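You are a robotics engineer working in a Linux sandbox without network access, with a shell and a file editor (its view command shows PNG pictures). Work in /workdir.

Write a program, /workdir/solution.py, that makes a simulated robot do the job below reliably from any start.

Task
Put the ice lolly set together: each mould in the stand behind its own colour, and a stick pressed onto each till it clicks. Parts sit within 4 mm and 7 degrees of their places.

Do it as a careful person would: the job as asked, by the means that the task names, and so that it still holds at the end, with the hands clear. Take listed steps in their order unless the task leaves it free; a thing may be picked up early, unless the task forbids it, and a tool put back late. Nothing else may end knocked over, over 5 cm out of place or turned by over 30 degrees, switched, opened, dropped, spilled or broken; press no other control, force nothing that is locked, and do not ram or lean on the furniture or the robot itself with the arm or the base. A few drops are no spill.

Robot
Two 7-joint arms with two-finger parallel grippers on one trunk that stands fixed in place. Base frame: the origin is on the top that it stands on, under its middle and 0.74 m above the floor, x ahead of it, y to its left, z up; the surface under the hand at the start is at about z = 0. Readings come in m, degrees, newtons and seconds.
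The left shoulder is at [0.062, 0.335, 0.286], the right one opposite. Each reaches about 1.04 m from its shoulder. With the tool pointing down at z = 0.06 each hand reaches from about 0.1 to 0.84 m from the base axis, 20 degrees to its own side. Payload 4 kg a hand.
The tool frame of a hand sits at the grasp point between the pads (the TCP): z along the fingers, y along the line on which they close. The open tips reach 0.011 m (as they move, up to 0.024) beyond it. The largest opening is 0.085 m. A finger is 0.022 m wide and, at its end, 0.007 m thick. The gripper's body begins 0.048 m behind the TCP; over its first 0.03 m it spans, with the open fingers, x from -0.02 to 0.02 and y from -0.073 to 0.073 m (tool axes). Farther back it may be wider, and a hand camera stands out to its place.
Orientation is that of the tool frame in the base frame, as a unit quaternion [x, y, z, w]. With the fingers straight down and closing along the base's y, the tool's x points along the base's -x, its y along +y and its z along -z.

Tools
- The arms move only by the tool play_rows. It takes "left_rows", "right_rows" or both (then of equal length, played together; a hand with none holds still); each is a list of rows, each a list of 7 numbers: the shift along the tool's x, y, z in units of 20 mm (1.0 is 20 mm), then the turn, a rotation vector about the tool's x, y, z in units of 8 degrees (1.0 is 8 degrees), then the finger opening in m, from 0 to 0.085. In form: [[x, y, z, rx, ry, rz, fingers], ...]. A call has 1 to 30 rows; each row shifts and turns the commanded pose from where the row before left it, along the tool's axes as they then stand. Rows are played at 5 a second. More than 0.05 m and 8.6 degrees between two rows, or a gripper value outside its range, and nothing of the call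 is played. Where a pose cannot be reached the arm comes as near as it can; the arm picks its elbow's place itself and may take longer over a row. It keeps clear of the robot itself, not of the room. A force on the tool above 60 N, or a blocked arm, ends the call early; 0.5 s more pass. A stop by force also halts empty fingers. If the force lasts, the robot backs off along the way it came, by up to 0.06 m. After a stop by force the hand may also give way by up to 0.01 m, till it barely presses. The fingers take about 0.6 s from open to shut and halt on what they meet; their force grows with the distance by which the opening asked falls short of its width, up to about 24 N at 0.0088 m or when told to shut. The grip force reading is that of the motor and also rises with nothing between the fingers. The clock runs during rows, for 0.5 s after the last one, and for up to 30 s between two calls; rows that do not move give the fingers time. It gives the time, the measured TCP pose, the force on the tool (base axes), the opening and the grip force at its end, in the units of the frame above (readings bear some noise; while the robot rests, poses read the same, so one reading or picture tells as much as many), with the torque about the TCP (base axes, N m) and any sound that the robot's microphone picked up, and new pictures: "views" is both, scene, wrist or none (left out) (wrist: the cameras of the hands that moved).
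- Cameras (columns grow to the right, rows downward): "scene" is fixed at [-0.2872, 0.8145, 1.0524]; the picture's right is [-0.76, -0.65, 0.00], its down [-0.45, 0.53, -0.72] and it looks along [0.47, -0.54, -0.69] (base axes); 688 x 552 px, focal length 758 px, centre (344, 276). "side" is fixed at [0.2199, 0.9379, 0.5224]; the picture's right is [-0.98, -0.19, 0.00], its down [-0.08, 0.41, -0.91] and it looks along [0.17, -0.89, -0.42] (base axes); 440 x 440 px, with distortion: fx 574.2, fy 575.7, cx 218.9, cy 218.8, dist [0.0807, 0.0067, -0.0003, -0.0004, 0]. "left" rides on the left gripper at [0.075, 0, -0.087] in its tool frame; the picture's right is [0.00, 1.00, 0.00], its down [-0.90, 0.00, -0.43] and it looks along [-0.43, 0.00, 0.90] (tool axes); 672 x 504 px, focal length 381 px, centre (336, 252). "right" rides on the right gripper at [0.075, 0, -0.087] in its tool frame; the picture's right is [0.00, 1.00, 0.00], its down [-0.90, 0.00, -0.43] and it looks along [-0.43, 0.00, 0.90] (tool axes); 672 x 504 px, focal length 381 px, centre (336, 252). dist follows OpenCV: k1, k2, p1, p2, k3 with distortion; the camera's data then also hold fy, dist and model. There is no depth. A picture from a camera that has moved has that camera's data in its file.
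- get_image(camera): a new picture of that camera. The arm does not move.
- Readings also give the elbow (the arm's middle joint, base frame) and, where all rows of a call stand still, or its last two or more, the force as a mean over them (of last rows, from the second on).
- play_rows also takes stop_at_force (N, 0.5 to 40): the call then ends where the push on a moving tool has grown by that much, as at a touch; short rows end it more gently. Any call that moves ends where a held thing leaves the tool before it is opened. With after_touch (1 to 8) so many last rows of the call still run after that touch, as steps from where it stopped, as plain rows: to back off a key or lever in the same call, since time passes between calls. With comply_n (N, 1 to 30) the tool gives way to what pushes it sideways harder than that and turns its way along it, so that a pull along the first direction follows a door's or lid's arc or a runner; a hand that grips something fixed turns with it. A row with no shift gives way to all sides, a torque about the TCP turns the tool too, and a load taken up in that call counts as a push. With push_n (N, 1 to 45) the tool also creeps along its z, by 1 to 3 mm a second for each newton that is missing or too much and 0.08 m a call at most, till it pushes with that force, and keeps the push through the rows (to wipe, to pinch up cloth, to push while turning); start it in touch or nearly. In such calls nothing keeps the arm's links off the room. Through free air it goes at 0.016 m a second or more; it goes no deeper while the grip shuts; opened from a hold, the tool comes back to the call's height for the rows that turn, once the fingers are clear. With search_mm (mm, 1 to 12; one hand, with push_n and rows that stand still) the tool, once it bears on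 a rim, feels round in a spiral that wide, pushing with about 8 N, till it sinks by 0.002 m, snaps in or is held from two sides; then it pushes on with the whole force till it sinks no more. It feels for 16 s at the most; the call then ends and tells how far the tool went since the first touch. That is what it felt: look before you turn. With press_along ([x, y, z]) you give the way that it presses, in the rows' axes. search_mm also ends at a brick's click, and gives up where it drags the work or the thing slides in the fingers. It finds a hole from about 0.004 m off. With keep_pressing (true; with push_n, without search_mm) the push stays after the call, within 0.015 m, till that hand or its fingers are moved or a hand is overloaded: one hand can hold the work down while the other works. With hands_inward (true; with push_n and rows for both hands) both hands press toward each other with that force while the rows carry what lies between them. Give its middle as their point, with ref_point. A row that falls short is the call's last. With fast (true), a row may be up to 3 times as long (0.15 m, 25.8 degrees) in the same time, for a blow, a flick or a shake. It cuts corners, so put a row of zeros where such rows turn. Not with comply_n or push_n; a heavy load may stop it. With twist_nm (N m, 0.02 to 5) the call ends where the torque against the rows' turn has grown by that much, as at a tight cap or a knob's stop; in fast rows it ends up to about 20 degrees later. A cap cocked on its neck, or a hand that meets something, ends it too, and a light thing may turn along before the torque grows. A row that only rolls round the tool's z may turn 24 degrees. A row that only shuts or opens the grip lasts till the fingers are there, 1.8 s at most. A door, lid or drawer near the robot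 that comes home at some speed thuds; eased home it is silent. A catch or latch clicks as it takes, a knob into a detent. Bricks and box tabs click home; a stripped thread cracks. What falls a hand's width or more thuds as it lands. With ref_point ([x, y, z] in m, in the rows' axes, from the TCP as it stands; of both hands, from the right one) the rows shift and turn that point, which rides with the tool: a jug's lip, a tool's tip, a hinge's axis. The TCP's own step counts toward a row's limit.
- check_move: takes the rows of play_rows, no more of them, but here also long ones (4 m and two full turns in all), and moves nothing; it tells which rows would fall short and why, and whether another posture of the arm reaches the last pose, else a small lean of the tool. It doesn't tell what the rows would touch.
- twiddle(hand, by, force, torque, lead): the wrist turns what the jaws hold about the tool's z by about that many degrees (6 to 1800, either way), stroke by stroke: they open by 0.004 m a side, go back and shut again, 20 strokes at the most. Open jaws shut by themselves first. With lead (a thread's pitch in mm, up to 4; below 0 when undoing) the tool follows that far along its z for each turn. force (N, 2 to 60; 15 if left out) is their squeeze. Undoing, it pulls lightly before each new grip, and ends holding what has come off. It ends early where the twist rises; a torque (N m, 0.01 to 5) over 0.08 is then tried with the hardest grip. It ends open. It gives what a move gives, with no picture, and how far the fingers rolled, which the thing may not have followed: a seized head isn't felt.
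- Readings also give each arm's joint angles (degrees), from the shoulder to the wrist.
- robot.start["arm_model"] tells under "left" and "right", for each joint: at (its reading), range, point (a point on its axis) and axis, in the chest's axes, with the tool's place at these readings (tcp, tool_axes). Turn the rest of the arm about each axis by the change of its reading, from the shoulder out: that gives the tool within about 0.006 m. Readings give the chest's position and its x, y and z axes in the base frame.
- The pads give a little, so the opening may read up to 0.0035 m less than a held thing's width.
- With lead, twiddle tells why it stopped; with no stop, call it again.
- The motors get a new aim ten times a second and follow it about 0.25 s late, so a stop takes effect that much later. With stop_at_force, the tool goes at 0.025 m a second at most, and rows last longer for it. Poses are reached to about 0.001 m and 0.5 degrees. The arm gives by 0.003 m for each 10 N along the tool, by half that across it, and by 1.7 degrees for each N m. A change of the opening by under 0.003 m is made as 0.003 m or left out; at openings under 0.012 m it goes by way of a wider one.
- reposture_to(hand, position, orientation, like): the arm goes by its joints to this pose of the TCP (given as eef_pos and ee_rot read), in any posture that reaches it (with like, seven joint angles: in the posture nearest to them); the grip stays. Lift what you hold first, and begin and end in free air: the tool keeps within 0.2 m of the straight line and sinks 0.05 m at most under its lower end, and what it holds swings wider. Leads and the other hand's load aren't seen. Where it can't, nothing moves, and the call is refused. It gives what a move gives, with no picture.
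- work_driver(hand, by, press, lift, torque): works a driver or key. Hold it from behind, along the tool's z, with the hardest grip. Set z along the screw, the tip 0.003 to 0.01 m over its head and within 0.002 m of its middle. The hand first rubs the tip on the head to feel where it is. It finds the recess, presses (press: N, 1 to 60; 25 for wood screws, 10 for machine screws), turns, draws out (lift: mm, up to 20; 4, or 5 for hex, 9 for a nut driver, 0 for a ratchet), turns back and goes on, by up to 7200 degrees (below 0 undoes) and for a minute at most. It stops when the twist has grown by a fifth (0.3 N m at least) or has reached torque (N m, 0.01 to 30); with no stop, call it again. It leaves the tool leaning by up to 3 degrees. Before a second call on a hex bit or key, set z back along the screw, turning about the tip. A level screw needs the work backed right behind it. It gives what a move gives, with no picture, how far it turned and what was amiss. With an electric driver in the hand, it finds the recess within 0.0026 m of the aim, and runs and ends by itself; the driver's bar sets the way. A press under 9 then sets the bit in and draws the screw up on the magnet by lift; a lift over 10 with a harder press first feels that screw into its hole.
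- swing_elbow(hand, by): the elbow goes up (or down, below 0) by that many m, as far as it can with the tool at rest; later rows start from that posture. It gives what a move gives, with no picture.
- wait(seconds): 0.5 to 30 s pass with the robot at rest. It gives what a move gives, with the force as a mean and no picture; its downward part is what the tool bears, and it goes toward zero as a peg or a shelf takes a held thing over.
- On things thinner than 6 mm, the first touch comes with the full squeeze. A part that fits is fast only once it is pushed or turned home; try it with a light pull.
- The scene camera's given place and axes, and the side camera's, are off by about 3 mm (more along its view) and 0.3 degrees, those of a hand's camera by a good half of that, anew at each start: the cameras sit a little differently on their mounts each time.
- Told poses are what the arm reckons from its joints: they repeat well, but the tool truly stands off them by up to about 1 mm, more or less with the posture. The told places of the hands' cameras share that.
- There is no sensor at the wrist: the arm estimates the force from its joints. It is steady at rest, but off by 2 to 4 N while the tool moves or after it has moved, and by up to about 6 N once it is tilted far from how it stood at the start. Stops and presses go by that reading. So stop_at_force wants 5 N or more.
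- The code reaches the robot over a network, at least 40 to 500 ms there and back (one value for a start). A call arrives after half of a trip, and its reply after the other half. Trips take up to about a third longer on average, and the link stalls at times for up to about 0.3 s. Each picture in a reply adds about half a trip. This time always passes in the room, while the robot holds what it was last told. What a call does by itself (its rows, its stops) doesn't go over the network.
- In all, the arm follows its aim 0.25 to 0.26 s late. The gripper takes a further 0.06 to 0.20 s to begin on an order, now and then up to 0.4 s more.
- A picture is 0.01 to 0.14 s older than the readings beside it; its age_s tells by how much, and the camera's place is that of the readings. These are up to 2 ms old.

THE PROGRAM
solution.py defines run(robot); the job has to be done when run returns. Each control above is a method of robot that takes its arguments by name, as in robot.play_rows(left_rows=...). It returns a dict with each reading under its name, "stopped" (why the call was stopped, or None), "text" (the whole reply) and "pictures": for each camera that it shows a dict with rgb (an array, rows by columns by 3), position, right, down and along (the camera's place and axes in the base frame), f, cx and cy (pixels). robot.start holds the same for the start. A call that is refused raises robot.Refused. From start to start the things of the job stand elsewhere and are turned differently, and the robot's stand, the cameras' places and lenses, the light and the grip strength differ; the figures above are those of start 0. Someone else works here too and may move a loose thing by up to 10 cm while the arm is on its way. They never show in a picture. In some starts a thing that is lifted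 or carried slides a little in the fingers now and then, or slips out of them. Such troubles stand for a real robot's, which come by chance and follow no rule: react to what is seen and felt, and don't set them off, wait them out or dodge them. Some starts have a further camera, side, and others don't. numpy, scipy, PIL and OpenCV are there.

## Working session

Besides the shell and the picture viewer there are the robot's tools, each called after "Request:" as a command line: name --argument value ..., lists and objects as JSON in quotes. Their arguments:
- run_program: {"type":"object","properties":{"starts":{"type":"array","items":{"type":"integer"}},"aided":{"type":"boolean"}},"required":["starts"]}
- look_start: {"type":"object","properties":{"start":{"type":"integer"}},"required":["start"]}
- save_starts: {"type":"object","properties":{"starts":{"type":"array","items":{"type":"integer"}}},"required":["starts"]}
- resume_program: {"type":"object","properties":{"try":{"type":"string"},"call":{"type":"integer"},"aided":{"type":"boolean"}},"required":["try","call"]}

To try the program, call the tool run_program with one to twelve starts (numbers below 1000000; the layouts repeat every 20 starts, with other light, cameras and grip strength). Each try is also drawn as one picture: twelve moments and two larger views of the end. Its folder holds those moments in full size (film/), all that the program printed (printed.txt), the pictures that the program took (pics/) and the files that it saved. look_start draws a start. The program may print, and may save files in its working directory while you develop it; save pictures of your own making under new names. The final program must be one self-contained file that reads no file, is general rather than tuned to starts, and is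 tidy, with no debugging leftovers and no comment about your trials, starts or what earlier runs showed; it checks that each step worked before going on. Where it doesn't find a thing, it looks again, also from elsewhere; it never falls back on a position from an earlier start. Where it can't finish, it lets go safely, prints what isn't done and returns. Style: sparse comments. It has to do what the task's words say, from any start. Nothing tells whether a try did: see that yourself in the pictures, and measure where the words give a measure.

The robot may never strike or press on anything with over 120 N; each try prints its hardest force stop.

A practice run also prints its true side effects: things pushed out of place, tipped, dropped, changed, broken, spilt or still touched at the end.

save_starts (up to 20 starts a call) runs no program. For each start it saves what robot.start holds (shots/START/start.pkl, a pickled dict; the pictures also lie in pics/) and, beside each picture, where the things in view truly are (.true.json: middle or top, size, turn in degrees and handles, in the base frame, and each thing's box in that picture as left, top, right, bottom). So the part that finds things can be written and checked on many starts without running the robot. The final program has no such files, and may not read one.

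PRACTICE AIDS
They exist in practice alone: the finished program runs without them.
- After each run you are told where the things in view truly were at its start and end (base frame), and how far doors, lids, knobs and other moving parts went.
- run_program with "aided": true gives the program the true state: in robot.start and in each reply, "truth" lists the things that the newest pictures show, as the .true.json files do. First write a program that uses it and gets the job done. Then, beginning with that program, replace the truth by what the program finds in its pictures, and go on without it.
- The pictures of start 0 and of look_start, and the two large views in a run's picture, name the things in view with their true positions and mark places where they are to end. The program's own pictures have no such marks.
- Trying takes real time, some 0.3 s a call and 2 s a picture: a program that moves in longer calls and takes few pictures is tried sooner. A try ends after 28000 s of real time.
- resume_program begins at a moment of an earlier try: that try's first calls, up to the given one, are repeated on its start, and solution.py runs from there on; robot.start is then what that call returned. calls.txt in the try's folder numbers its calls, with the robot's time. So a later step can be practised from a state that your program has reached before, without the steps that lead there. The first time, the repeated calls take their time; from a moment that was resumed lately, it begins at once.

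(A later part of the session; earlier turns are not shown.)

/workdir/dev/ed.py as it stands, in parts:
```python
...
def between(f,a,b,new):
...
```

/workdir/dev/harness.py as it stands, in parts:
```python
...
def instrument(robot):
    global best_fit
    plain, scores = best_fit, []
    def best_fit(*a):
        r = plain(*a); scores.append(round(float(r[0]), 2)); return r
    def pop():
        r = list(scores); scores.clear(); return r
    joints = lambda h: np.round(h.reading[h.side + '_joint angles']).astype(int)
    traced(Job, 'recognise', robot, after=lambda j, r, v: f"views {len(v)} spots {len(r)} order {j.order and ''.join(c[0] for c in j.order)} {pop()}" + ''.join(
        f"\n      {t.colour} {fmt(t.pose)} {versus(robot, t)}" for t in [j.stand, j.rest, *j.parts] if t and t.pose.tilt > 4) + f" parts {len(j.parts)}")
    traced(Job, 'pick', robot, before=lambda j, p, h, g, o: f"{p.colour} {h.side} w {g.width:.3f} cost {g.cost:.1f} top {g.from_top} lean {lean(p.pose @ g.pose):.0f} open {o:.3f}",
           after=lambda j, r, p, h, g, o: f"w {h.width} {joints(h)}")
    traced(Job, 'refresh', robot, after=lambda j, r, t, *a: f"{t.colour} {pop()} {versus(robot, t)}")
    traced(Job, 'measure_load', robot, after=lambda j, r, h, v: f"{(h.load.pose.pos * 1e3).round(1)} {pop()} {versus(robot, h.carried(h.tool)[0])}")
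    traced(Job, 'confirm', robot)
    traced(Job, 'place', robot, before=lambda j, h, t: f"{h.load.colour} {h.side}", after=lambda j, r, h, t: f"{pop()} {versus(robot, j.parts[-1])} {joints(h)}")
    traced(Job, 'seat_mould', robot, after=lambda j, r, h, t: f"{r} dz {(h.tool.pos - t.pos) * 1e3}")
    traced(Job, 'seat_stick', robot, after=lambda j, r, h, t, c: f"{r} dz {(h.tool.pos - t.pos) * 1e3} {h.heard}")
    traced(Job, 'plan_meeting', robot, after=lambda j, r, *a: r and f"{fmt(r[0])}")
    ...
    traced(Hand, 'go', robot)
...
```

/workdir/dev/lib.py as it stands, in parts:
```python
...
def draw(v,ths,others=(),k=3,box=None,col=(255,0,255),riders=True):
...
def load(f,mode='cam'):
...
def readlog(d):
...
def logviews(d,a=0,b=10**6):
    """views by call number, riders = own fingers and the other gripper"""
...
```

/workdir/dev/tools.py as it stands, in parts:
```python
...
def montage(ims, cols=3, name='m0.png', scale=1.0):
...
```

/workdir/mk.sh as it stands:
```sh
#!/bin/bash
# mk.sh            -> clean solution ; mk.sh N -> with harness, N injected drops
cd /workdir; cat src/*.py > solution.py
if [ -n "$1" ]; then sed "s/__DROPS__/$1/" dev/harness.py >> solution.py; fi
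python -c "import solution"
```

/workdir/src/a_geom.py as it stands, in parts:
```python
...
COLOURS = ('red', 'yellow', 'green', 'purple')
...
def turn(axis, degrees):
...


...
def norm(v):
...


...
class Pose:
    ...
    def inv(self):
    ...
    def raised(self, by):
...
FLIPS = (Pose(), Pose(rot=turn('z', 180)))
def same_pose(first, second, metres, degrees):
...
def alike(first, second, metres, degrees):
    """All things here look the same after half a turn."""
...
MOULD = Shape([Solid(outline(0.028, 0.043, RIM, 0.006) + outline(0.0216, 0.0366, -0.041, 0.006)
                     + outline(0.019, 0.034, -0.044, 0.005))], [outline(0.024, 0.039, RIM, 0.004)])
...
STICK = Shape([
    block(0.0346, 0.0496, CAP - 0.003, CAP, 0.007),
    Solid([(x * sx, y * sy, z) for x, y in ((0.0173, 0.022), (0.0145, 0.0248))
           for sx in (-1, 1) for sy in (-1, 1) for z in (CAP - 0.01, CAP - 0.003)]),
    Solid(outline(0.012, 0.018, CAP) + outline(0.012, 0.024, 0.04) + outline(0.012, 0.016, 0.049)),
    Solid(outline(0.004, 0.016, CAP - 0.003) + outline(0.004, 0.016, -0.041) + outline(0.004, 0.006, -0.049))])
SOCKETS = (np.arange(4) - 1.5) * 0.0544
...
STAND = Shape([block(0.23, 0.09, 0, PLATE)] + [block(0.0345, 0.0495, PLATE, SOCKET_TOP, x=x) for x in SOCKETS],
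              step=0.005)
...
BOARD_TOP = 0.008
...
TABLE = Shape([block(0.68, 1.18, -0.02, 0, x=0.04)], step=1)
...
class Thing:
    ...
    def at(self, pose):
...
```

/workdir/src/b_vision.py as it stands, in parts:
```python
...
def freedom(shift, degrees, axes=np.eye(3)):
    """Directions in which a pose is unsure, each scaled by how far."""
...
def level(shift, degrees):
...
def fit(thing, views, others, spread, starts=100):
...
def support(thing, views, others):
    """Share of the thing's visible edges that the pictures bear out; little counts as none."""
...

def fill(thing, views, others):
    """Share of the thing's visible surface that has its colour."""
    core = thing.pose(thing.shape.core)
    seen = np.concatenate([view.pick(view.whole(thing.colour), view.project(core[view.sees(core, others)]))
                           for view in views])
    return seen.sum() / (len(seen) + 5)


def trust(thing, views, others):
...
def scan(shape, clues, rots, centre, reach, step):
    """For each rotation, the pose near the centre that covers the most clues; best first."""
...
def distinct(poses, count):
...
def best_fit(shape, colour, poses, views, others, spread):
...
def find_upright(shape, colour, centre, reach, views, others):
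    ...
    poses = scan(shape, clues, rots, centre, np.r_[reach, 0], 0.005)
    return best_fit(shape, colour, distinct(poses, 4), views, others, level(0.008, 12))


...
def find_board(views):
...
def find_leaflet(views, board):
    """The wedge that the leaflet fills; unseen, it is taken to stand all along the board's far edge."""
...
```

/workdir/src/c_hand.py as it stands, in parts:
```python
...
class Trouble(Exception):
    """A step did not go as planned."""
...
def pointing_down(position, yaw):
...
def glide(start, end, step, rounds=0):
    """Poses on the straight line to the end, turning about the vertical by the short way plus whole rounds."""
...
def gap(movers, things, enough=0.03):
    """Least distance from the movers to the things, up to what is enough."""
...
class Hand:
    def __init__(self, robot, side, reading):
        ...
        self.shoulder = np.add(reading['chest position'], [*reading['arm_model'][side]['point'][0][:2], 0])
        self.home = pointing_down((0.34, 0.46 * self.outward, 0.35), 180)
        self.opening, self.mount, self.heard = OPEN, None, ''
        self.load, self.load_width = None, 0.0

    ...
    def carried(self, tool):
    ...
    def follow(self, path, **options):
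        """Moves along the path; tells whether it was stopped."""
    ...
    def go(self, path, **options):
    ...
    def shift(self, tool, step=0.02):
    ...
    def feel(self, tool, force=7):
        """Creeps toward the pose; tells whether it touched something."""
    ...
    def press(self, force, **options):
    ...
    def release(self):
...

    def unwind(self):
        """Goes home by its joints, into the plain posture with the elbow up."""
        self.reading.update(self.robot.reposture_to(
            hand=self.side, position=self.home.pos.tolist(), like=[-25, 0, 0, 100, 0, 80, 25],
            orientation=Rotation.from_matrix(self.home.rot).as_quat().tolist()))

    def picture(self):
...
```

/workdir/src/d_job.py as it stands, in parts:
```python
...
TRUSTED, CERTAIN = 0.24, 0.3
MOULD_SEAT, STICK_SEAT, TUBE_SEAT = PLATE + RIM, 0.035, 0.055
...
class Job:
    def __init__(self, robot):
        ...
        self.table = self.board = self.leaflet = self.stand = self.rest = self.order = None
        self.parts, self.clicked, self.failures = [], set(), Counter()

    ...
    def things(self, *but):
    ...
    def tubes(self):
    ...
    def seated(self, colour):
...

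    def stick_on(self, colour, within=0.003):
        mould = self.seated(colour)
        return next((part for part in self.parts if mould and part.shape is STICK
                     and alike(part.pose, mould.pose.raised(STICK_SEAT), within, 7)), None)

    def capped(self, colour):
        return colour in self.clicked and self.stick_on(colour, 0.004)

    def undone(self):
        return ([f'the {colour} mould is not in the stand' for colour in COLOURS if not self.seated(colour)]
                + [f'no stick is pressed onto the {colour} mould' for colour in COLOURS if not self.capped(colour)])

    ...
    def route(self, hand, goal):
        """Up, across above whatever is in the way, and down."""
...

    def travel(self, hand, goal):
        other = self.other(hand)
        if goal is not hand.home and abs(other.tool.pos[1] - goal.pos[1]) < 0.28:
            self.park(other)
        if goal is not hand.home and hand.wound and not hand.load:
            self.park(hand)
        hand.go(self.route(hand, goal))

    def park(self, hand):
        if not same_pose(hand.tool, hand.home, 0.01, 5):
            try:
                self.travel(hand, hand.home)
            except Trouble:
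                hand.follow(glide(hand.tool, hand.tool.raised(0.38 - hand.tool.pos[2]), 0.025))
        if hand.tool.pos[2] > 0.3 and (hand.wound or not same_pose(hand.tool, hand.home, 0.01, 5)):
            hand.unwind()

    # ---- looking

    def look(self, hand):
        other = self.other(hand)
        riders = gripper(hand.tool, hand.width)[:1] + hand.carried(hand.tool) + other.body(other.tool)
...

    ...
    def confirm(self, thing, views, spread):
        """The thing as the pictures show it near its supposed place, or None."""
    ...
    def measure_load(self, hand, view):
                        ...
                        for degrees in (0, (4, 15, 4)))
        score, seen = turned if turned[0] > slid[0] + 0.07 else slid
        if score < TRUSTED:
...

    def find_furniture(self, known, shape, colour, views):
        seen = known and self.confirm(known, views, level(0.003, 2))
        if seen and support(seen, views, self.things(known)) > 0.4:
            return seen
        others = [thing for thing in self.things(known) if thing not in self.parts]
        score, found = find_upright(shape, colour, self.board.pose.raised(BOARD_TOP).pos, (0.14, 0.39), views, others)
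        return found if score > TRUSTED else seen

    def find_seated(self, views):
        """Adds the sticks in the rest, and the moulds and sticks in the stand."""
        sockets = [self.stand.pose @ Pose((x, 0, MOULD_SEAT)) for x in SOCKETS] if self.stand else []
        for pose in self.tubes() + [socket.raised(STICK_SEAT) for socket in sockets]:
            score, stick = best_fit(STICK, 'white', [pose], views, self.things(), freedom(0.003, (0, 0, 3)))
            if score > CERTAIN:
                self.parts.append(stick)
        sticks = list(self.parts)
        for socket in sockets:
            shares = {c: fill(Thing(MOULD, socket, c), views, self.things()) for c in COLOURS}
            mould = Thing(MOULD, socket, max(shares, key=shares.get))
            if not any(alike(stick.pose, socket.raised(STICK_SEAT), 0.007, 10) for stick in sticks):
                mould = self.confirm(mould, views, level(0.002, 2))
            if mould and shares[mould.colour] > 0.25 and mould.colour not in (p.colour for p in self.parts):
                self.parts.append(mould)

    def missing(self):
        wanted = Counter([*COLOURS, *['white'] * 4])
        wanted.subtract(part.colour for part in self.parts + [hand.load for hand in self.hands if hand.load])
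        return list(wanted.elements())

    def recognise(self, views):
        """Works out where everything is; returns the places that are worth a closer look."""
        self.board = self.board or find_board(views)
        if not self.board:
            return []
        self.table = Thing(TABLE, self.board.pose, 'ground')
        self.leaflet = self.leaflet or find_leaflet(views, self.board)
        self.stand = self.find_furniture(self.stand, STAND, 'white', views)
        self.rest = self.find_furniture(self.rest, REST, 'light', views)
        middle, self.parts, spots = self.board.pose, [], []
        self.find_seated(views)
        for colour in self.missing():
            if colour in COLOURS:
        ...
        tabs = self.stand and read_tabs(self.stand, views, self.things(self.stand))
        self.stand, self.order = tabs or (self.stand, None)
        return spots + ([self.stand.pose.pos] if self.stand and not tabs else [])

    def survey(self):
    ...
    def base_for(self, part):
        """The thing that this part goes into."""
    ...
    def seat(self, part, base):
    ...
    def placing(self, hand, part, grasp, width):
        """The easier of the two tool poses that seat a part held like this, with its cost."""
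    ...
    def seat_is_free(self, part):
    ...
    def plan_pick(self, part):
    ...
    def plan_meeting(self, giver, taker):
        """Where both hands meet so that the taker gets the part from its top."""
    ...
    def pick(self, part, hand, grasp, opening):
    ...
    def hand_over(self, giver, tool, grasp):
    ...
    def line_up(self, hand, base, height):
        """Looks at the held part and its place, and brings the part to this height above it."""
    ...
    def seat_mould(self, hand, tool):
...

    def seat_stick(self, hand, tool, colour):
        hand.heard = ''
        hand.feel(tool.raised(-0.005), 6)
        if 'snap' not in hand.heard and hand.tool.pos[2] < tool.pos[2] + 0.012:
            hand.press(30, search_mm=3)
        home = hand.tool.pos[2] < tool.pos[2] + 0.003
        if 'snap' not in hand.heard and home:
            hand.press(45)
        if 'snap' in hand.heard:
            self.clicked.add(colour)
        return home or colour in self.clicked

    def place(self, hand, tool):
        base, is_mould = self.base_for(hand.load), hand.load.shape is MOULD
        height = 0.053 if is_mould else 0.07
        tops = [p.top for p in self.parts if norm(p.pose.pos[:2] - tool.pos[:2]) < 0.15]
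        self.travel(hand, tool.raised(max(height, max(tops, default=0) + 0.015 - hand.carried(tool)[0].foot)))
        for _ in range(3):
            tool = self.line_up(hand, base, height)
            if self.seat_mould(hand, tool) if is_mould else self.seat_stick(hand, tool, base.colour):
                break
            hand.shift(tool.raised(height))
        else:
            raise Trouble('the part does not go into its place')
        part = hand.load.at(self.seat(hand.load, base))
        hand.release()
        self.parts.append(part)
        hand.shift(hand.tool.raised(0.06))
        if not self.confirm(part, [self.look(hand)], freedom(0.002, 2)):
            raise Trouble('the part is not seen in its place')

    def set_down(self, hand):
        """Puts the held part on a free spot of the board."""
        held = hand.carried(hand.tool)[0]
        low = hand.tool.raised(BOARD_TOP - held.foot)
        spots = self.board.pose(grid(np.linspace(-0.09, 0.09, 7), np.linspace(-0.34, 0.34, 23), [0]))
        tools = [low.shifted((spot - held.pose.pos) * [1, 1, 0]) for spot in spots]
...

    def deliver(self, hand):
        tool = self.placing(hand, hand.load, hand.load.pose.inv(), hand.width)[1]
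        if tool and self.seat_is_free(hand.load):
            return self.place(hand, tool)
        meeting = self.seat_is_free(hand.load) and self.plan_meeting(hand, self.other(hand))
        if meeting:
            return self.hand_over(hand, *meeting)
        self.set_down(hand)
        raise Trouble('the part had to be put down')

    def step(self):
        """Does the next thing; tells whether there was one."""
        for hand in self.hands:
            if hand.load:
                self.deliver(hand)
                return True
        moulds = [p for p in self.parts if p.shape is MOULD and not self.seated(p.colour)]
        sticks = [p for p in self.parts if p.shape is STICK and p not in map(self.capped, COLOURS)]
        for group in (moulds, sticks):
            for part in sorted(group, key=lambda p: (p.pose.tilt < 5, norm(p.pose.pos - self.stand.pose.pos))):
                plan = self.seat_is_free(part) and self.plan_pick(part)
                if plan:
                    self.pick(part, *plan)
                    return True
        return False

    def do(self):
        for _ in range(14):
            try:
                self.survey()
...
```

View /workdir/start0/pics/000_scene.png

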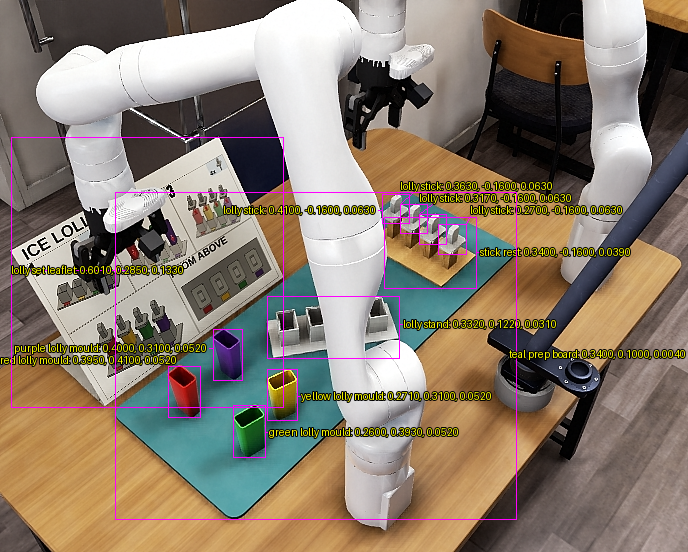

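```bash
cd /workdir && sed -n '/\[225\] recognise/,/\[248\]/p' runs/009_start4/trace.txt | cut -c1-170; grep -h measure_load runs/00[89]*/trace.txt | cut -c1-150 | awk '{$1="";$2="";$3="";print}' | head -70
```

```text
  [225] recognise 2.5s views 7 spots 0 order rygp [0.49, 0.52, 0.47, 0.01, 0.0, 0.52, 0.42, 0.48, 0.0, 0.0, 0.56, 0.58] parts 8
  [225] plan_pick 0.0s white True
654s [225] pick white right w 0.012 cost 0.3 top True lean 20 open 0.034
  [227] refresh 0.0s white [0.47] err [0.4 0.2 0.8] tilt 0 dyaw 0.6
  [230] pick 0.2s w 0.0119 [ 43  21 -15 134  23  45  14]
670s [230] place white right
  [234] measure_load 0.1s [ 7.9  0.1 41. ] [0.45, 0.53] err [-1.4 -0.2  1.2] tilt 0 dyaw -0.3
  [234] refresh 0.0s green [0.63] err [ 0.6 -0.9 -0. ] tilt 0 dyaw -0.5
  [237] measure_load 0.1s [ 7.9  0.1 41. ] [0.5, 0.5] err [-1.6 -0.6  1.3] tilt 7 dyaw -0.3
  [237] refresh 0.0s green [0.68] err [ 0.5 -0.6 -0. ] tilt 0 dyaw -0.2
  [240] seat_stick 0.0s False dz [-1.7 -1.6  9.1] 
  [242] measure_load 0.1s [ 8.   0.1 40.9] [0.51, 0.53] err [-1.5 -0.3  1.9] tilt 6 dyaw -0.0
  [242] refresh 0.0s green [0.69] err [-0.1 -0.3 -0. ] tilt 0 dyaw -0.1
   [245] play_rows stopped in row 5 (right hand): it sank and bears again, or is held fro {'heard': 'snap'}
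  [245] seat_stick 0.0s True dz [1.9 1.5 1.3] snap
  [248] place 1.1s [0.46] err [-0.1 -1.3 -0. ] tilt 1 dyaw -0.1 [ 46  29  -4  92  -9  69 -46]
   [10.9 0.3 34.1] [0.61] err [-0.8 -0.5 0.4] tilt 0 dyaw -0.7
   [ 5.9 -0.3 35.4] [0.55] err [-0.8 -0.4 0.2] tilt 0 dyaw -0.3
   [ 6.3 -0.2 35.1] [0.57] err [-0.5 -0.6 0.6] tilt 0 dyaw 0.3
   [ 9.7 -0.6 34.9] [0.61] err [-0.8 -0.1 0.4] tilt 1 dyaw -0.3
   [10.1 -0.8 34.6] [0.57] err [-0.3 0.1 -0.4] tilt 0 dyaw -0.6
   [ 6.6 -0.1 34.8] [0.63] err [-0.3 0.2 -0.4] tilt 0 dyaw -0.5
   [ 6.7 -0.1 34.7] [0.6] err [-0.7 -0.5 0.2] tilt 0 dyaw -0.2
   [ 5.4 0.1 37. ] [0.52] err [ 0.4 -0.6 1.4] tilt 1 dyaw -0.2
   [ 5.2 0.2 36.6] [0.56] err [ 0.4 -0.5 1.7] tilt 4 dyaw 0.1
   [ 0.7 -0.1 38.5] [0.49] err [-0.6 0. 0.4] tilt 1 dyaw 0.5
   [ 0.8 -0.1 38.4] [0.46] err [-0.2 -0.1 0.5] tilt 0 dyaw 0.4
   [ 4.5 0.1 37.2] [0.48] err [ 0.2 -0.2 1.3] tilt 2 dyaw 0.3
   [ 4.5 0.1 36.9] [0.5] err [ 0.7 -0.1 1.3] tilt 4 dyaw -0.3
   [ 0. -0.3 38.4] [0.49] err [-0. 0.2 0.7] tilt 1 dyaw -0.0
   [ 0. -0. 37.7] [0.49] err [-0.3 0.2 0.9] tilt 1 dyaw 0.4
   [ 6.3 -0.2 34.3] [0.58, 0.65] err [0.8 0.5 1. ] tilt 0 dyaw 0.1
   [ 0.6 -0.1 35.5] [0.53, 0.58] err [0.8 0.5 1.2] tilt 0 dyaw -0.3
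   [ 0.8 -0. 35.4] [0.52, 0.58] err [ 0.6 -0.2 1.3] tilt 0 dyaw -0.3
   [ 0.9 -0. 36. ] [0.5, 0.56] err [ 0.6 -0.5 1.2] tilt 0 dyaw -0.2
   [ 0.9 -0. 36. ] [0.54, 0.58] err [ 1. -0.3 0.4] tilt 0 dyaw 0.3
   [21. -0.1 10.2] [0.62, 0.63] err [-0.1 -0.5 0.1] tilt 60
   [ 1.5 -0.1 35.5] [0.51, 0.55] err [ 1.2 -0.3 1.5] tilt 1 dyaw -0.1
   [ 1.5 -0.1 35.5] [0.55, 0.57] err [ 0.5 -0.1 1.2] tilt 1 dyaw 0.4
   [-1.1 0.2 40.9] [0.45, 0.45] err [-0.6 -0. 0.1] tilt 1 dyaw 0.1
   [-7.3 -0.3 24.8] [0.46, 0.5] err [-1. 0.3 -9.7] tilt 78
   [-5.5 -0.1 40.4] [0.57, 0.57] err [0.7 0.3 1.9] tilt 0 dyaw -0.2
   [-5.6 -0.1 40.5] [0.53, 0.53] err [0.1 0.6 1.7] tilt 0 dyaw -0.2
   [ 0.8 0.1 38. ] [0.43, 0.44] err [ 0.4 -0. 0.9] tilt 0 dyaw -0.3
   [ 0.9 0.1 38.1] [0.45, 0.44] err [ 0.3 -0.5 0.4] tilt 0 dyaw 0.3
   [11.4 0. 41.3] [0.43, 0.5] err [0.8 0.1 1. ] tilt 1 dyaw 0.3
   [11.4 0.1 41.2] [0.43, 0.46] err [ 0.8 -0. 0.8] tilt 1 dyaw 0.4
   [-0.8 0. 36.2] [0.53, 0.55] err [ 0.4 -0.2 -0.3] tilt 0 dyaw 0.0
   [-0.1 -0.1 35.6] [0.51, 0.58] err [ 0.8 -0.4 0.7] tilt 1 dyaw 0.0
   [32.5 -0.1 25.8] [0.57, 0.64] err [-0.1 -0.3 0.2] tilt 68
   [ 1.6 -0. 34. ] [0.48, 0.54] err [0.2 0.7 0.4] tilt 1 dyaw -0.2
   [ 2.5 0.1 33.6] [0.47, 0.56] err [ 1. 0.8 -0. ] tilt 0 dyaw -0.1
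   [ 0.1 -0.1 35. ] [0.52, 0.56] err [ 0.6 -0.3 0.4] tilt 0 dyaw 0.2
   [ 0.2 -0.1 35. ] [0.54, 0.58] err [0.9 0.1 0.5] tilt 1 dyaw 0.2
   [ 6.1 0.2 38.4] [0.43, 0.46] err [ 0.9 -0.1 1. ] tilt 0 dyaw -0.2
   [ 0.7 0.1 39.4] [0.46, 0.48] err [ 0.5 -0.6 0.4] tilt 1 dyaw 0.2
   [-0.2 0.1 39.5] [0.45, 0.44] err [-0.4 -1.2 0.4] tilt 0 dyaw -0.3
   [ 7.9 0.1 41. ] [0.45, 0.53] err [-1.4 -0.2 1.2] tilt 0 dyaw -0.3
   [ 7.9 0.1 41. ] [0.5, 0.5] err [-1.6 -0.6 1.3] tilt 7 dyaw -0.3
   [ 8. 0.1 40.9] [0.51, 0.53] err [-1.5 -0.3 1.9] tilt 6 dyaw -0.0
   [-1.6 0. 40.9] [0.46, 0.46] err [-0.5 -0.1 -0.1] tilt 1 dyaw 0.0
   [-1.5 0. 40.8] [0.45, 0.44] err [-0.3 -1. 0.6] tilt 1 dyaw 0.5
```

```bash
cd /workdir && cp -r src src_v1 && cat > /tmp/e1.py <<'EOF'
import sys; sys.path.insert(0,'.')
from dev.ed import sub, between
J='src/d_job.py'; H='src/c_hand.py'
sub(H,("""        self.home = pointing_down((0.34, 0.46 * self.outward, 0.35), 180)
""","""        self.home = pointing_down((0.34, 0.46 * self.outward, 0.35), 180)
        self.aside = pointing_down((0.24, 0.62 * self.outward, 0.37), 180 + 45 * self.outward)
"""))
sub(J,
("self.parts, self.clicked, self.failures = [], set(), Counter()","self.parts, self.pressed, self.failures = [], Counter(), Counter()"),
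("""    def stick_on(self, colour, within=0.003):
        mould = self.seated(colour)
        return next((part for part in self.parts if mould and part.shape is STICK
                     and alike(part.pose, mould.pose.raised(STICK_SEAT), within, 7)), None)

    def capped(self, colour):
        return colour in self.clicked and self.stick_on(colour, 0.004)
""","""    def capped(self, colour):
        \"\"\"The stick that sits on this mould, if it has clicked or has twice been pressed home.\"\"\"
        mould = self.pressed[colour] >= 2 and self.seated(colour)
        return next((part for part in self.parts if mould and part.shape is STICK
                     and alike(part.pose, mould.pose.raised(STICK_SEAT), 0.004, 7)), None)
"""),
("score, seen = turned if turned[0] > slid[0] + 0.07 else slid","score, seen = turned if turned[0] > slid[0] + 0.14 else slid"),
)
between(J,"    def travel(self, hand, goal):","    # ---- looking",'''    def travel(self, hand, goal):
        other = self.other(hand)
        if hand.wound and not hand.load:
            self.park(hand)
        if norm((other.home.pos - goal.pos)[:2]) < 0.3:
            self.park(other, other.aside)
        elif abs(other.tool.pos[1] - goal.pos[1]) < 0.28:
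            self.park(other)
        hand.go(self.route(hand, goal))

    def park(self, hand, place=None):
        place = place or hand.home
        if not same_pose(hand.tool, place, 0.01, 5):
            try:
                hand.go(self.route(hand, place))
            except Trouble:
                hand.follow(glide(hand.tool, hand.tool.raised(0.38 - hand.tool.pos[2]), 0.025))
        if hand.tool.pos[2] > 0.3 and (hand.wound or not same_pose(hand.tool, place, 0.01, 5)):
            hand.unwind(place)

''')
sub(H,('''    def unwind(self):
        """Goes home by its joints, into the plain posture with the elbow up."""
        self.reading.update(self.robot.reposture_to(
            hand=self.side, position=self.home.pos.tolist(), like=[-25, 0, 0, 100, 0, 80, 25],
            orientation=Rotation.from_matrix(self.home.rot).as_quat().tolist()))
''','''    def unwind(self, tool):
        """Goes to the pose by its joints, into the plain posture with the elbow up."""
        self.reading.update(self.robot.reposture_to(
            hand=self.side, position=tool.pos.tolist(), like=[-25, 0, 0, 100, 0, 80, 25],
            orientation=Rotation.from_matrix(tool.rot).as_quat().tolist()))
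'''))
between(J,"    def find_furniture(","    def missing(self):",'''    def find_furniture(self, known, shape, colour, views):
        others = [thing for thing in self.things(known) if thing not in self.parts]
        found = [find_upright(shape, colour, self.board.pose.raised(BOARD_TOP).pos, (0.14, 0.39), views, others)[1]]
        poses = [thing.pose for thing in (known, *found) if thing]
        for neighbours in (self.things(known), others):
            score, seen = best_fit(shape, colour, poses, views, neighbours, level(0.003, 2))
            if score > TRUSTED:
                return seen
        return None

    def find_stand(self, views):
        """Keeps the colours as they were read, as long as the stand stays put."""
        known, self.stand = self.stand, self.find_furniture(self.stand, STAND, 'white', views)
        flips = [flip for flip in FLIPS if known and self.stand and same_pose(self.stand.pose @ flip, known.pose, 0.02, 15)]
        if flips:
            self.stand.pose = self.stand.pose @ flips[0]
        else:
            self.order = None

    def find_seated(self, views, expected):
        """Adds the sticks in the rest, and the moulds and sticks in the stand."""
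        sockets = [self.stand.pose @ Pose((x, 0, MOULD_SEAT)) for x in SOCKETS] if self.stand else []
        for pose in self.tubes() + [socket.raised(STICK_SEAT) for socket in sockets]:
            score, stick = best_fit(STICK, 'white', [pose], views, self.things(), freedom(0.003, (0, 0, 3)))
            if score > CERTAIN:
                self.parts.append(stick)
        covered = [stick.pose.raised(-STICK_SEAT) for stick in self.parts]
        for socket in sockets:
            shares = {c: fill(Thing(MOULD, socket, c), views, self.things()) for c in COLOURS}
            mould = Thing(MOULD, socket, max(shares, key=shares.get))
            hints = covered + [part.pose for part in expected if part.colour == mould.colour]
            if not any(alike(pose, socket, 0.007, 10) for pose in hints):
                mould = self.confirm(mould, views, level(0.002, 2))
            if mould and shares[mould.colour] > 0.25 and mould.colour in self.missing():
                self.parts.append(mould)

''')
sub(J,
("""        self.board = self.board or find_board(views)
""","""        self.board = self.board or views and find_board(views)
"""),
("""        if not self.board:
            return []
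        self.table""","""        if not (self.board and views):
            return []
        self.table"""),
("""        self.stand = self.find_furniture(self.stand, STAND, 'white', views)
        self.rest""","""        self.find_stand(views)
        self.rest"""),
("""        middle, self.parts, spots = self.board.pose, [], []
        self.find_seated(views)
""","""        expected = [mould for mould in map(self.seated, COLOURS) if mould]
        middle, self.parts, spots = self.board.pose, [], []
        self.find_seated(views, expected)
"""),
("""        self.stand, self.order = tabs or (self.stand, None)
        return spots + ([self.stand.pose.pos] if self.stand and not tabs else [])
""","""        self.stand, self.order = tabs or (self.stand, self.order)
        return spots + ([self.stand.pose.pos] if self.stand and not self.order else [])
"""),
)
between(J,"    def seat_stick(","    def set_down(",'''    def seat_stick(self, hand, tool, colour):
        hand.heard = ''
        hand.feel(tool.raised(-0.005), 6)
        if 'snap' not in hand.heard and hand.tool.pos[2] < tool.pos[2] + 0.012:
            hand.press(30, search_mm=3)
        home = hand.tool.pos[2] < tool.pos[2] + 0.003
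        if 'snap' not in hand.heard and home:
            hand.press(45)
        self.pressed[colour] += 2 if 'snap' in hand.heard else int(home)
        return home or 'snap' in hand.heard

    def insert(self, hand, base, tool):
        is_mould = hand.load.shape is MOULD
        height = 0.053 if is_mould else 0.07
        if not is_mould and same_pose(hand.tool, tool, 0.009, 10) and self.seat_stick(hand, tool, base.colour):
            return
        tops = [p.top for p in self.parts if norm(p.pose.pos[:2] - tool.pos[:2]) < 0.15]
        self.travel(hand, tool.raised(max(height, max(tops, default=0) + 0.015 - hand.carried(tool)[0].foot)))
        for _ in range(3):
            tool = self.line_up(hand, base, height)
            if self.seat_mould(hand, tool) if is_mould else self.seat_stick(hand, tool, base.colour):
                return
            hand.shift(tool.raised(height))
        raise Trouble('the part does not go into its place')

    def place(self, hand, tool):
        base = self.base_for(hand.carried(hand.tool)[0])
        self.insert(hand, base, tool)
        part = hand.load.at(self.seat(hand.load, base))
        hand.release()
        self.parts.append(part)
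        hand.shift(hand.tool.raised(0.06))
        if not self.confirm(part, [self.look(hand)], freedom(0.002, 2)):
            raise Trouble('the part is not seen in its place')

''')
EOF
python /tmp/e1.py && grep -n "hand.load" src/d_job.py | head -50
```

```text
66:        if hand.wound and not hand.load:
97:                hand.opening = hand.opening if hand.load else OPEN
133:        hand.load = seen.at(tool.inv() @ seen.pose)
173:        wanted.subtract(part.colour for part in self.parts + [hand.load for hand in self.hands if hand.load])
312:        hand.load, hand.load_width = part.at(grasp.pose.inv()), hand.width
349:            tool = min((self.seat(hand.load, base) @ flip @ hand.load.pose.inv() for flip in FLIPS),
377:        is_mould = hand.load.shape is MOULD
393:        part = hand.load.at(self.seat(hand.load, base))
415:        tool = self.placing(hand, hand.load, hand.load.pose.inv(), hand.width)[1]
416:        if tool and self.seat_is_free(hand.load):
418:        meeting = self.seat_is_free(hand.load) and self.plan_meeting(hand, self.other(hand))
427:            if hand.load:
454:                if hand.load:
```

```bash
cd /workdir && cat > /tmp/e2.py <<'EOF'
import sys; sys.path.insert(0,'.')
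from dev.ed import sub, between
J='src/d_job.py'; H='src/c_hand.py'
between(J,"    def find_furniture(","    def find_stand(",'''    def find_furniture(self, known, shape, colour, views):
        others = [thing for thing in self.things(known) if thing not in self.parts]
        _, found = find_upright(shape, colour, self.board.pose.raised(BOARD_TOP).pos, (0.14, 0.39), views, others)
        poses = [thing.pose for thing in (known, found) if thing]
        score, seen = best_fit(shape, colour, poses, views, self.things(known), level(0.003, 2))
        return seen if score > TRUSTED else None

''')
between(J,"    def deliver(","    def do(",'''    def deliver(self, hand):
        part = hand.carried(hand.tool)[0]
        if self.seat_is_free(part):
            if tool := self.placing(hand, part, hand.load.pose.inv(), hand.width)[1]:
                return self.place(hand, self.base_for(part), tool)
            if meeting := self.plan_meeting(hand, self.other(hand)):
                return self.hand_over(hand, *meeting)
        self.set_down(hand)
        raise Trouble('the part had to be put down')

    def step(self):
        """Does the next thing; tells whether there was one."""
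        for hand in self.hands:
            if hand.load:
                self.deliver(hand)
                return True
        loose = [p for p in self.parts if p not in [*map(self.seated, COLOURS), *map(self.capped, COLOURS)]]
        loose.sort(key=lambda p: (p.pose.tilt < 5, norm(p.pose.pos - self.stand.pose.pos)))
        moulds = [p for p in loose if p.shape is MOULD]
        for group in (moulds, loose):
            ready = [p for p in group if self.seat_is_free(p)]
            in_the_way = [p for p in loose if gap([p], [self.stand], 0.1) < 0.06] if group else []
            for part in ready or in_the_way:
                if plan := self.plan_pick(part):
                    self.pick(part, *plan)
                    return True
        return False

''')
sub(J,("""    def place(self, hand, tool):
        base = self.base_for(hand.carried(hand.tool)[0])
""","""    def place(self, hand, base, tool):
"""))
sub('dev/harness.py',("before=lambda j, h, t: f\"{h.load.colour} {h.side}\", after=lambda j, r, h, t:","before=lambda j, h, *a: f\"{h.load.colour} {h.side}\", after=lambda j, r, h, *a:"))
EOF
python /tmp/e2.py && cat > /tmp/t9.py <<'EOF'
exec(open('dev/lib.py').read())
for d,a,b in (('runs/009_start1',257,265),('runs/009_start4',265,273),('runs/009_start1',63,70)):
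    st,L=readlog(d)
    V=list(logviews(d,a,b).values())
    class R: start=st
    j=Job(R); t=time.time()
    print(j.recognise(V), j.order, len(V), time.time()-t)
    for p in [j.stand,j.rest,*j.parts]: print('  ',p and (p.colour,p.pose.pos,round(p.pose.yaw),round(p.pose.tilt),round(trust(p,V,j.things(p)),2)))
EOF
python /tmp/t9.py
```

```text
[array([ 0.3547, -0.0323,  0.025 ]), array([0.3229, 0.0012, 0.0882]), array([0.3393, 0.0706, 0.0242]), array([0.3125, 0.0517, 0.0918])] None 4 10.618501663208008
   None
   ('light', array([ 0.3151, -0.2566,  0.008 ]), 90, 0, np.float64(0.63))
   ('white', array([ 0.3547, -0.0323,  0.025 ]), 5, 36, np.float64(0.24))
   ('white', array([0.3229, 0.0012, 0.0882]), -165, 22, np.float64(0.27))
   ('white', array([0.3393, 0.0706, 0.0242]), -86, 167, np.float64(0.31))
   ('white', array([0.3125, 0.0517, 0.0918]), 99, 0, np.float64(0.51))
[array([0.29  , 0.0498, 0.008 ])] None 4 1.8735463619232178
   ('white', array([0.29  , 0.0498, 0.008 ]), 90, 0, np.float64(0.54))
   ('light', array([ 0.2915, -0.2113,  0.008 ]), 90, 0, np.float64(0.66))
   ('white', array([ 0.2904, -0.0307,  0.092 ]), 90, 0, np.float64(0.5))
   ('white', array([0.2911, 0.0232, 0.0915]), 90, 0, np.float64(0.51))
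   ('white', array([0.2898, 0.0773, 0.0911]), 89, 0, np.float64(0.51))
   ('white', array([0.2898, 0.1315, 0.0908]), 90, 0, np.float64(0.55))
   ('purple', array([ 0.29  , -0.0318,  0.057 ]), 90, 0, np.float64(0.2))
   ('green', array([0.29  , 0.0226, 0.057 ]), 90, 0, np.float64(0.16))
   ('yellow', array([0.29 , 0.077, 0.057]), 90, 0, np.float64(0.08))
   ('red', array([0.2901, 0.1314, 0.057 ]), 90, 0, np.float64(0.27))
[array([0.3083, 0.0699, 0.0361]), array([0.3123, 0.0517, 0.1068]), array([0.3166, 0.0248, 0.008 ])] None 3 5.075078010559082
   ('white', array([0.3166, 0.0248, 0.008 ]), 98, 0, np.float64(0.57))
   ('light', array([ 0.3139, -0.2555,  0.008 ]), 90, 0, np.float64(0.65))
   ('white', array([ 0.3843, -0.2555,  0.0644]), 180, 0, np.float64(0.53))
   ('white', array([ 0.3377, -0.2554,  0.064 ]), 180, 0, np.float64(0.58))
   ('white', array([ 0.2912, -0.2552,  0.0638]), 180, 0, np.float64(0.56))
   ('white', array([ 0.2445, -0.2551,  0.0635]), 180, 0, np.float64(0.58))
   ('purple', array([ 0.3279, -0.0551,  0.057 ]), 98, 0, np.float64(0.6))
   ('red', array([0.3049, 0.1038, 0.057 ]), 99, 0, np.float64(0.51))
   ('green', array([0.3123, 0.0517, 0.1068]), 58, 89, np.float64(0.38))
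```

```bash
cd /workdir && cat > /tmp/t9.py <<'EOF'
exec(open('dev/lib.py').read())
d,a,b='runs/009_start1',257,265
st,L=readlog(d)
V=list(logviews(d,a,b).values())
class R: start=st
j=Job(R); j.board=find_board(V); j.table=Thing(TABLE,j.board.pose,'ground'); j.leaflet=find_leaflet(V,j.board)
T=things(V[2].truth); S=[t for t in T if t.shape is STAND][0]
print(S.pose.pos,S.pose.yaw,support(S,V,j.things()),fill(S,V,j.things()))
clues=[(v,v.clues('white',j.things())) for v in V]
rots = [turn('z', yaw) for yaw in range(0, 180, 6)]
poses=scan(STAND,clues,rots,j.board.pose.raised(BOARD_TOP).pos,np.r_[0.14,0.39,0],0.005)
for p in poses[:8]: print(p.pos,p.yaw)
for p in distinct(poses,4):
    t=fit(Thing(STAND,p,'white'),V,j.things(),level(0.008,12)); print('fit',t.pose.pos,t.pose.yaw,trust(t,V,j.things()))
montage([draw(v,[S],k=1) for v in V[2:]]+[np.uint8(np.clip(c*100+128,0,255))[...,None].repeat(3,2) for v,c in clues[2:]],2)
EOF
python /tmp/t9.py
```

```text
[0.316 0.025 0.008] -82.0 0.3937220652569496 0.7591245
[0.2998 0.0199 0.008 ] 102.0
[0.2998 0.0249 0.008 ] 96.00000000000001
[0.3098 0.0099 0.008 ] 89.99999999999999
[0.3098 0.0199 0.008 ] 108.0
[0.3098 0.0199 0.008 ] 114.00000000000001
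[0.3098 0.0099 0.008 ] 84.0
[0.3098 0.0149 0.008 ] 78.0
[0.3098 0.0149 0.008 ] 119.99999999999999
fit [0.2954 0.0225 0.008 ] 98.37285322308328 0.20387465838415264
fit [0.3072 0.017  0.008 ] 81.96333264668412 0.10654011849787291
fit [0.3204 0.0203 0.008 ] 134.35714670087123 0.051691684298005976
fit [ 0.3227 -0.0071  0.008 ] 138.71448738565536 0.04165090356090029
```

View /workdir/m0.png

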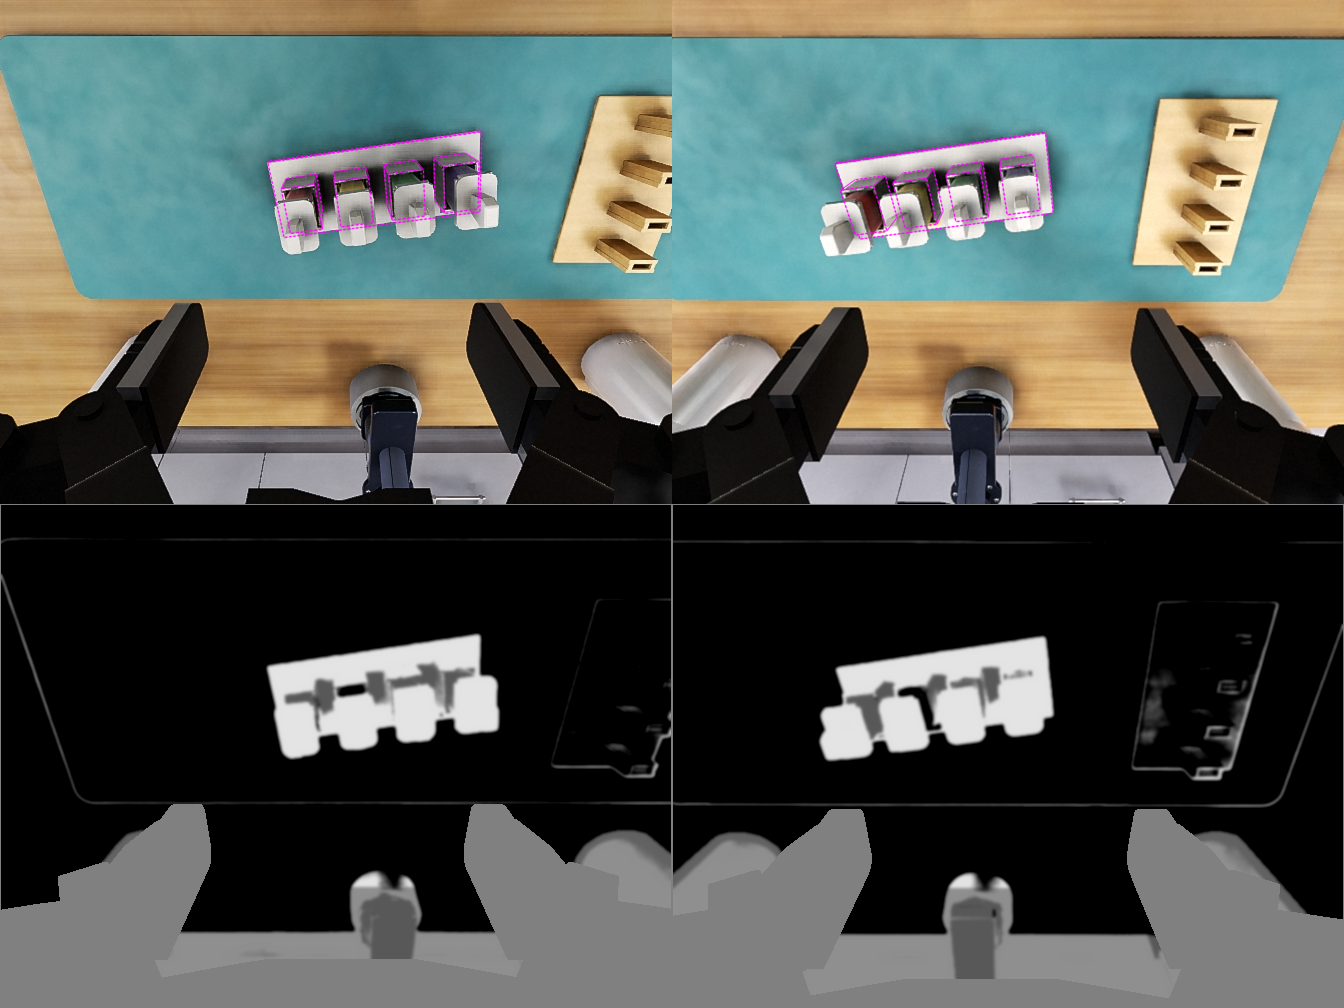

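```bash
cd /workdir && python - <<'EOF'
import sys; sys.path.insert(0,'.')
from dev.ed import sub
sub('src/b_vision.py',("distinct(poses, 4), views, others, level(0.008, 12))","distinct(poses, 4), views, others, level(shape.radius / 6, 12))"),
("30)\n\n\n\ndef fill","30)\n\n\ndef fill"))
EOF
cat > /tmp/t9.py <<'EOF'
exec(open('dev/lib.py').read())
for d,a,b in (('runs/009_start1',257,265),('runs/009_start4',265,273),('runs/009_start1',63,70),('runs/009_start1',1,11),('runs/008_start0',1,11)):
    st,L=readlog(d)
    V=list(logviews(d,a,b).values())
    class R: start=st
    j=Job(R); t=time.time()
    print(len(j.recognise(V)), j.order, len(V), time.time()-t)
    print([p and (p.colour,round(p.pose.tilt),round(float(trust(p,V,j.things(p))),2)) for p in [j.stand,j.rest,*j.parts]], j.stand.pose.pos)
EOF
python /tmp/t9.py && ./mk.sh 3
```

```text
1 None 4 1.9844107627868652
[('white', 0, 0.56), ('light', 0, 0.63), ('white', 0, 0.51), ('white', 0, 0.52), ('white', 0, 0.53), ('white', 0, 0.56), ('purple', 0, 0.15), ('green', 0, 0.21), ('yellow', 0, 0.04), ('red', 0, 0.27)] [0.3161 0.0252 0.008 ]
1 None 4 2.0135293006896973
[('white', 0, 0.54), ('light', 0, 0.66), ('white', 0, 0.5), ('white', 0, 0.51), ('white', 0, 0.52), ('white', 0, 0.55), ('purple', 0, 0.2), ('green', 0, 0.16), ('yellow', 0, 0.08), ('red', 0, 0.27)] [0.29   0.0498 0.008 ]
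3 None 3 5.313646078109741
[('white', 0, 0.57), ('light', 0, 0.65), ('white', 0, 0.53), ('white', 0, 0.58), ('white', 0, 0.56), ('white', 0, 0.58), ('purple', 0, 0.6), ('red', 0, 0.51), ('green', 89, 0.38)] [0.3166 0.0248 0.008 ]
0 ['red', 'yellow', 'green', 'purple'] 4 4.29352593421936
[('white', 0, 0.58), ('light', 0, 0.6), ('white', 0, 0.52), ('white', 0, 0.52), ('white', 0, 0.5), ('white', 0, 0.52), ('red', 0, 0.57), ('yellow', 0, 0.55), ('green', 0, 0.56), ('purple', 0, 0.56)] [0.3168 0.0248 0.008 ]
0 ['red', 'yellow', 'green', 'purple'] 5 4.533203363418579
[('white', 0, 0.46), ('light', 0, 0.63), ('white', 0, 0.39), ('white', 0, 0.46), ('white', 0, 0.46), ('white', 0, 0.45), ('red', 0, 0.48), ('yellow', 0, 0.46), ('green', 0, 0.58), ('purple', 0, 0.49)] [0.3304 0.1223 0.008 ]
```

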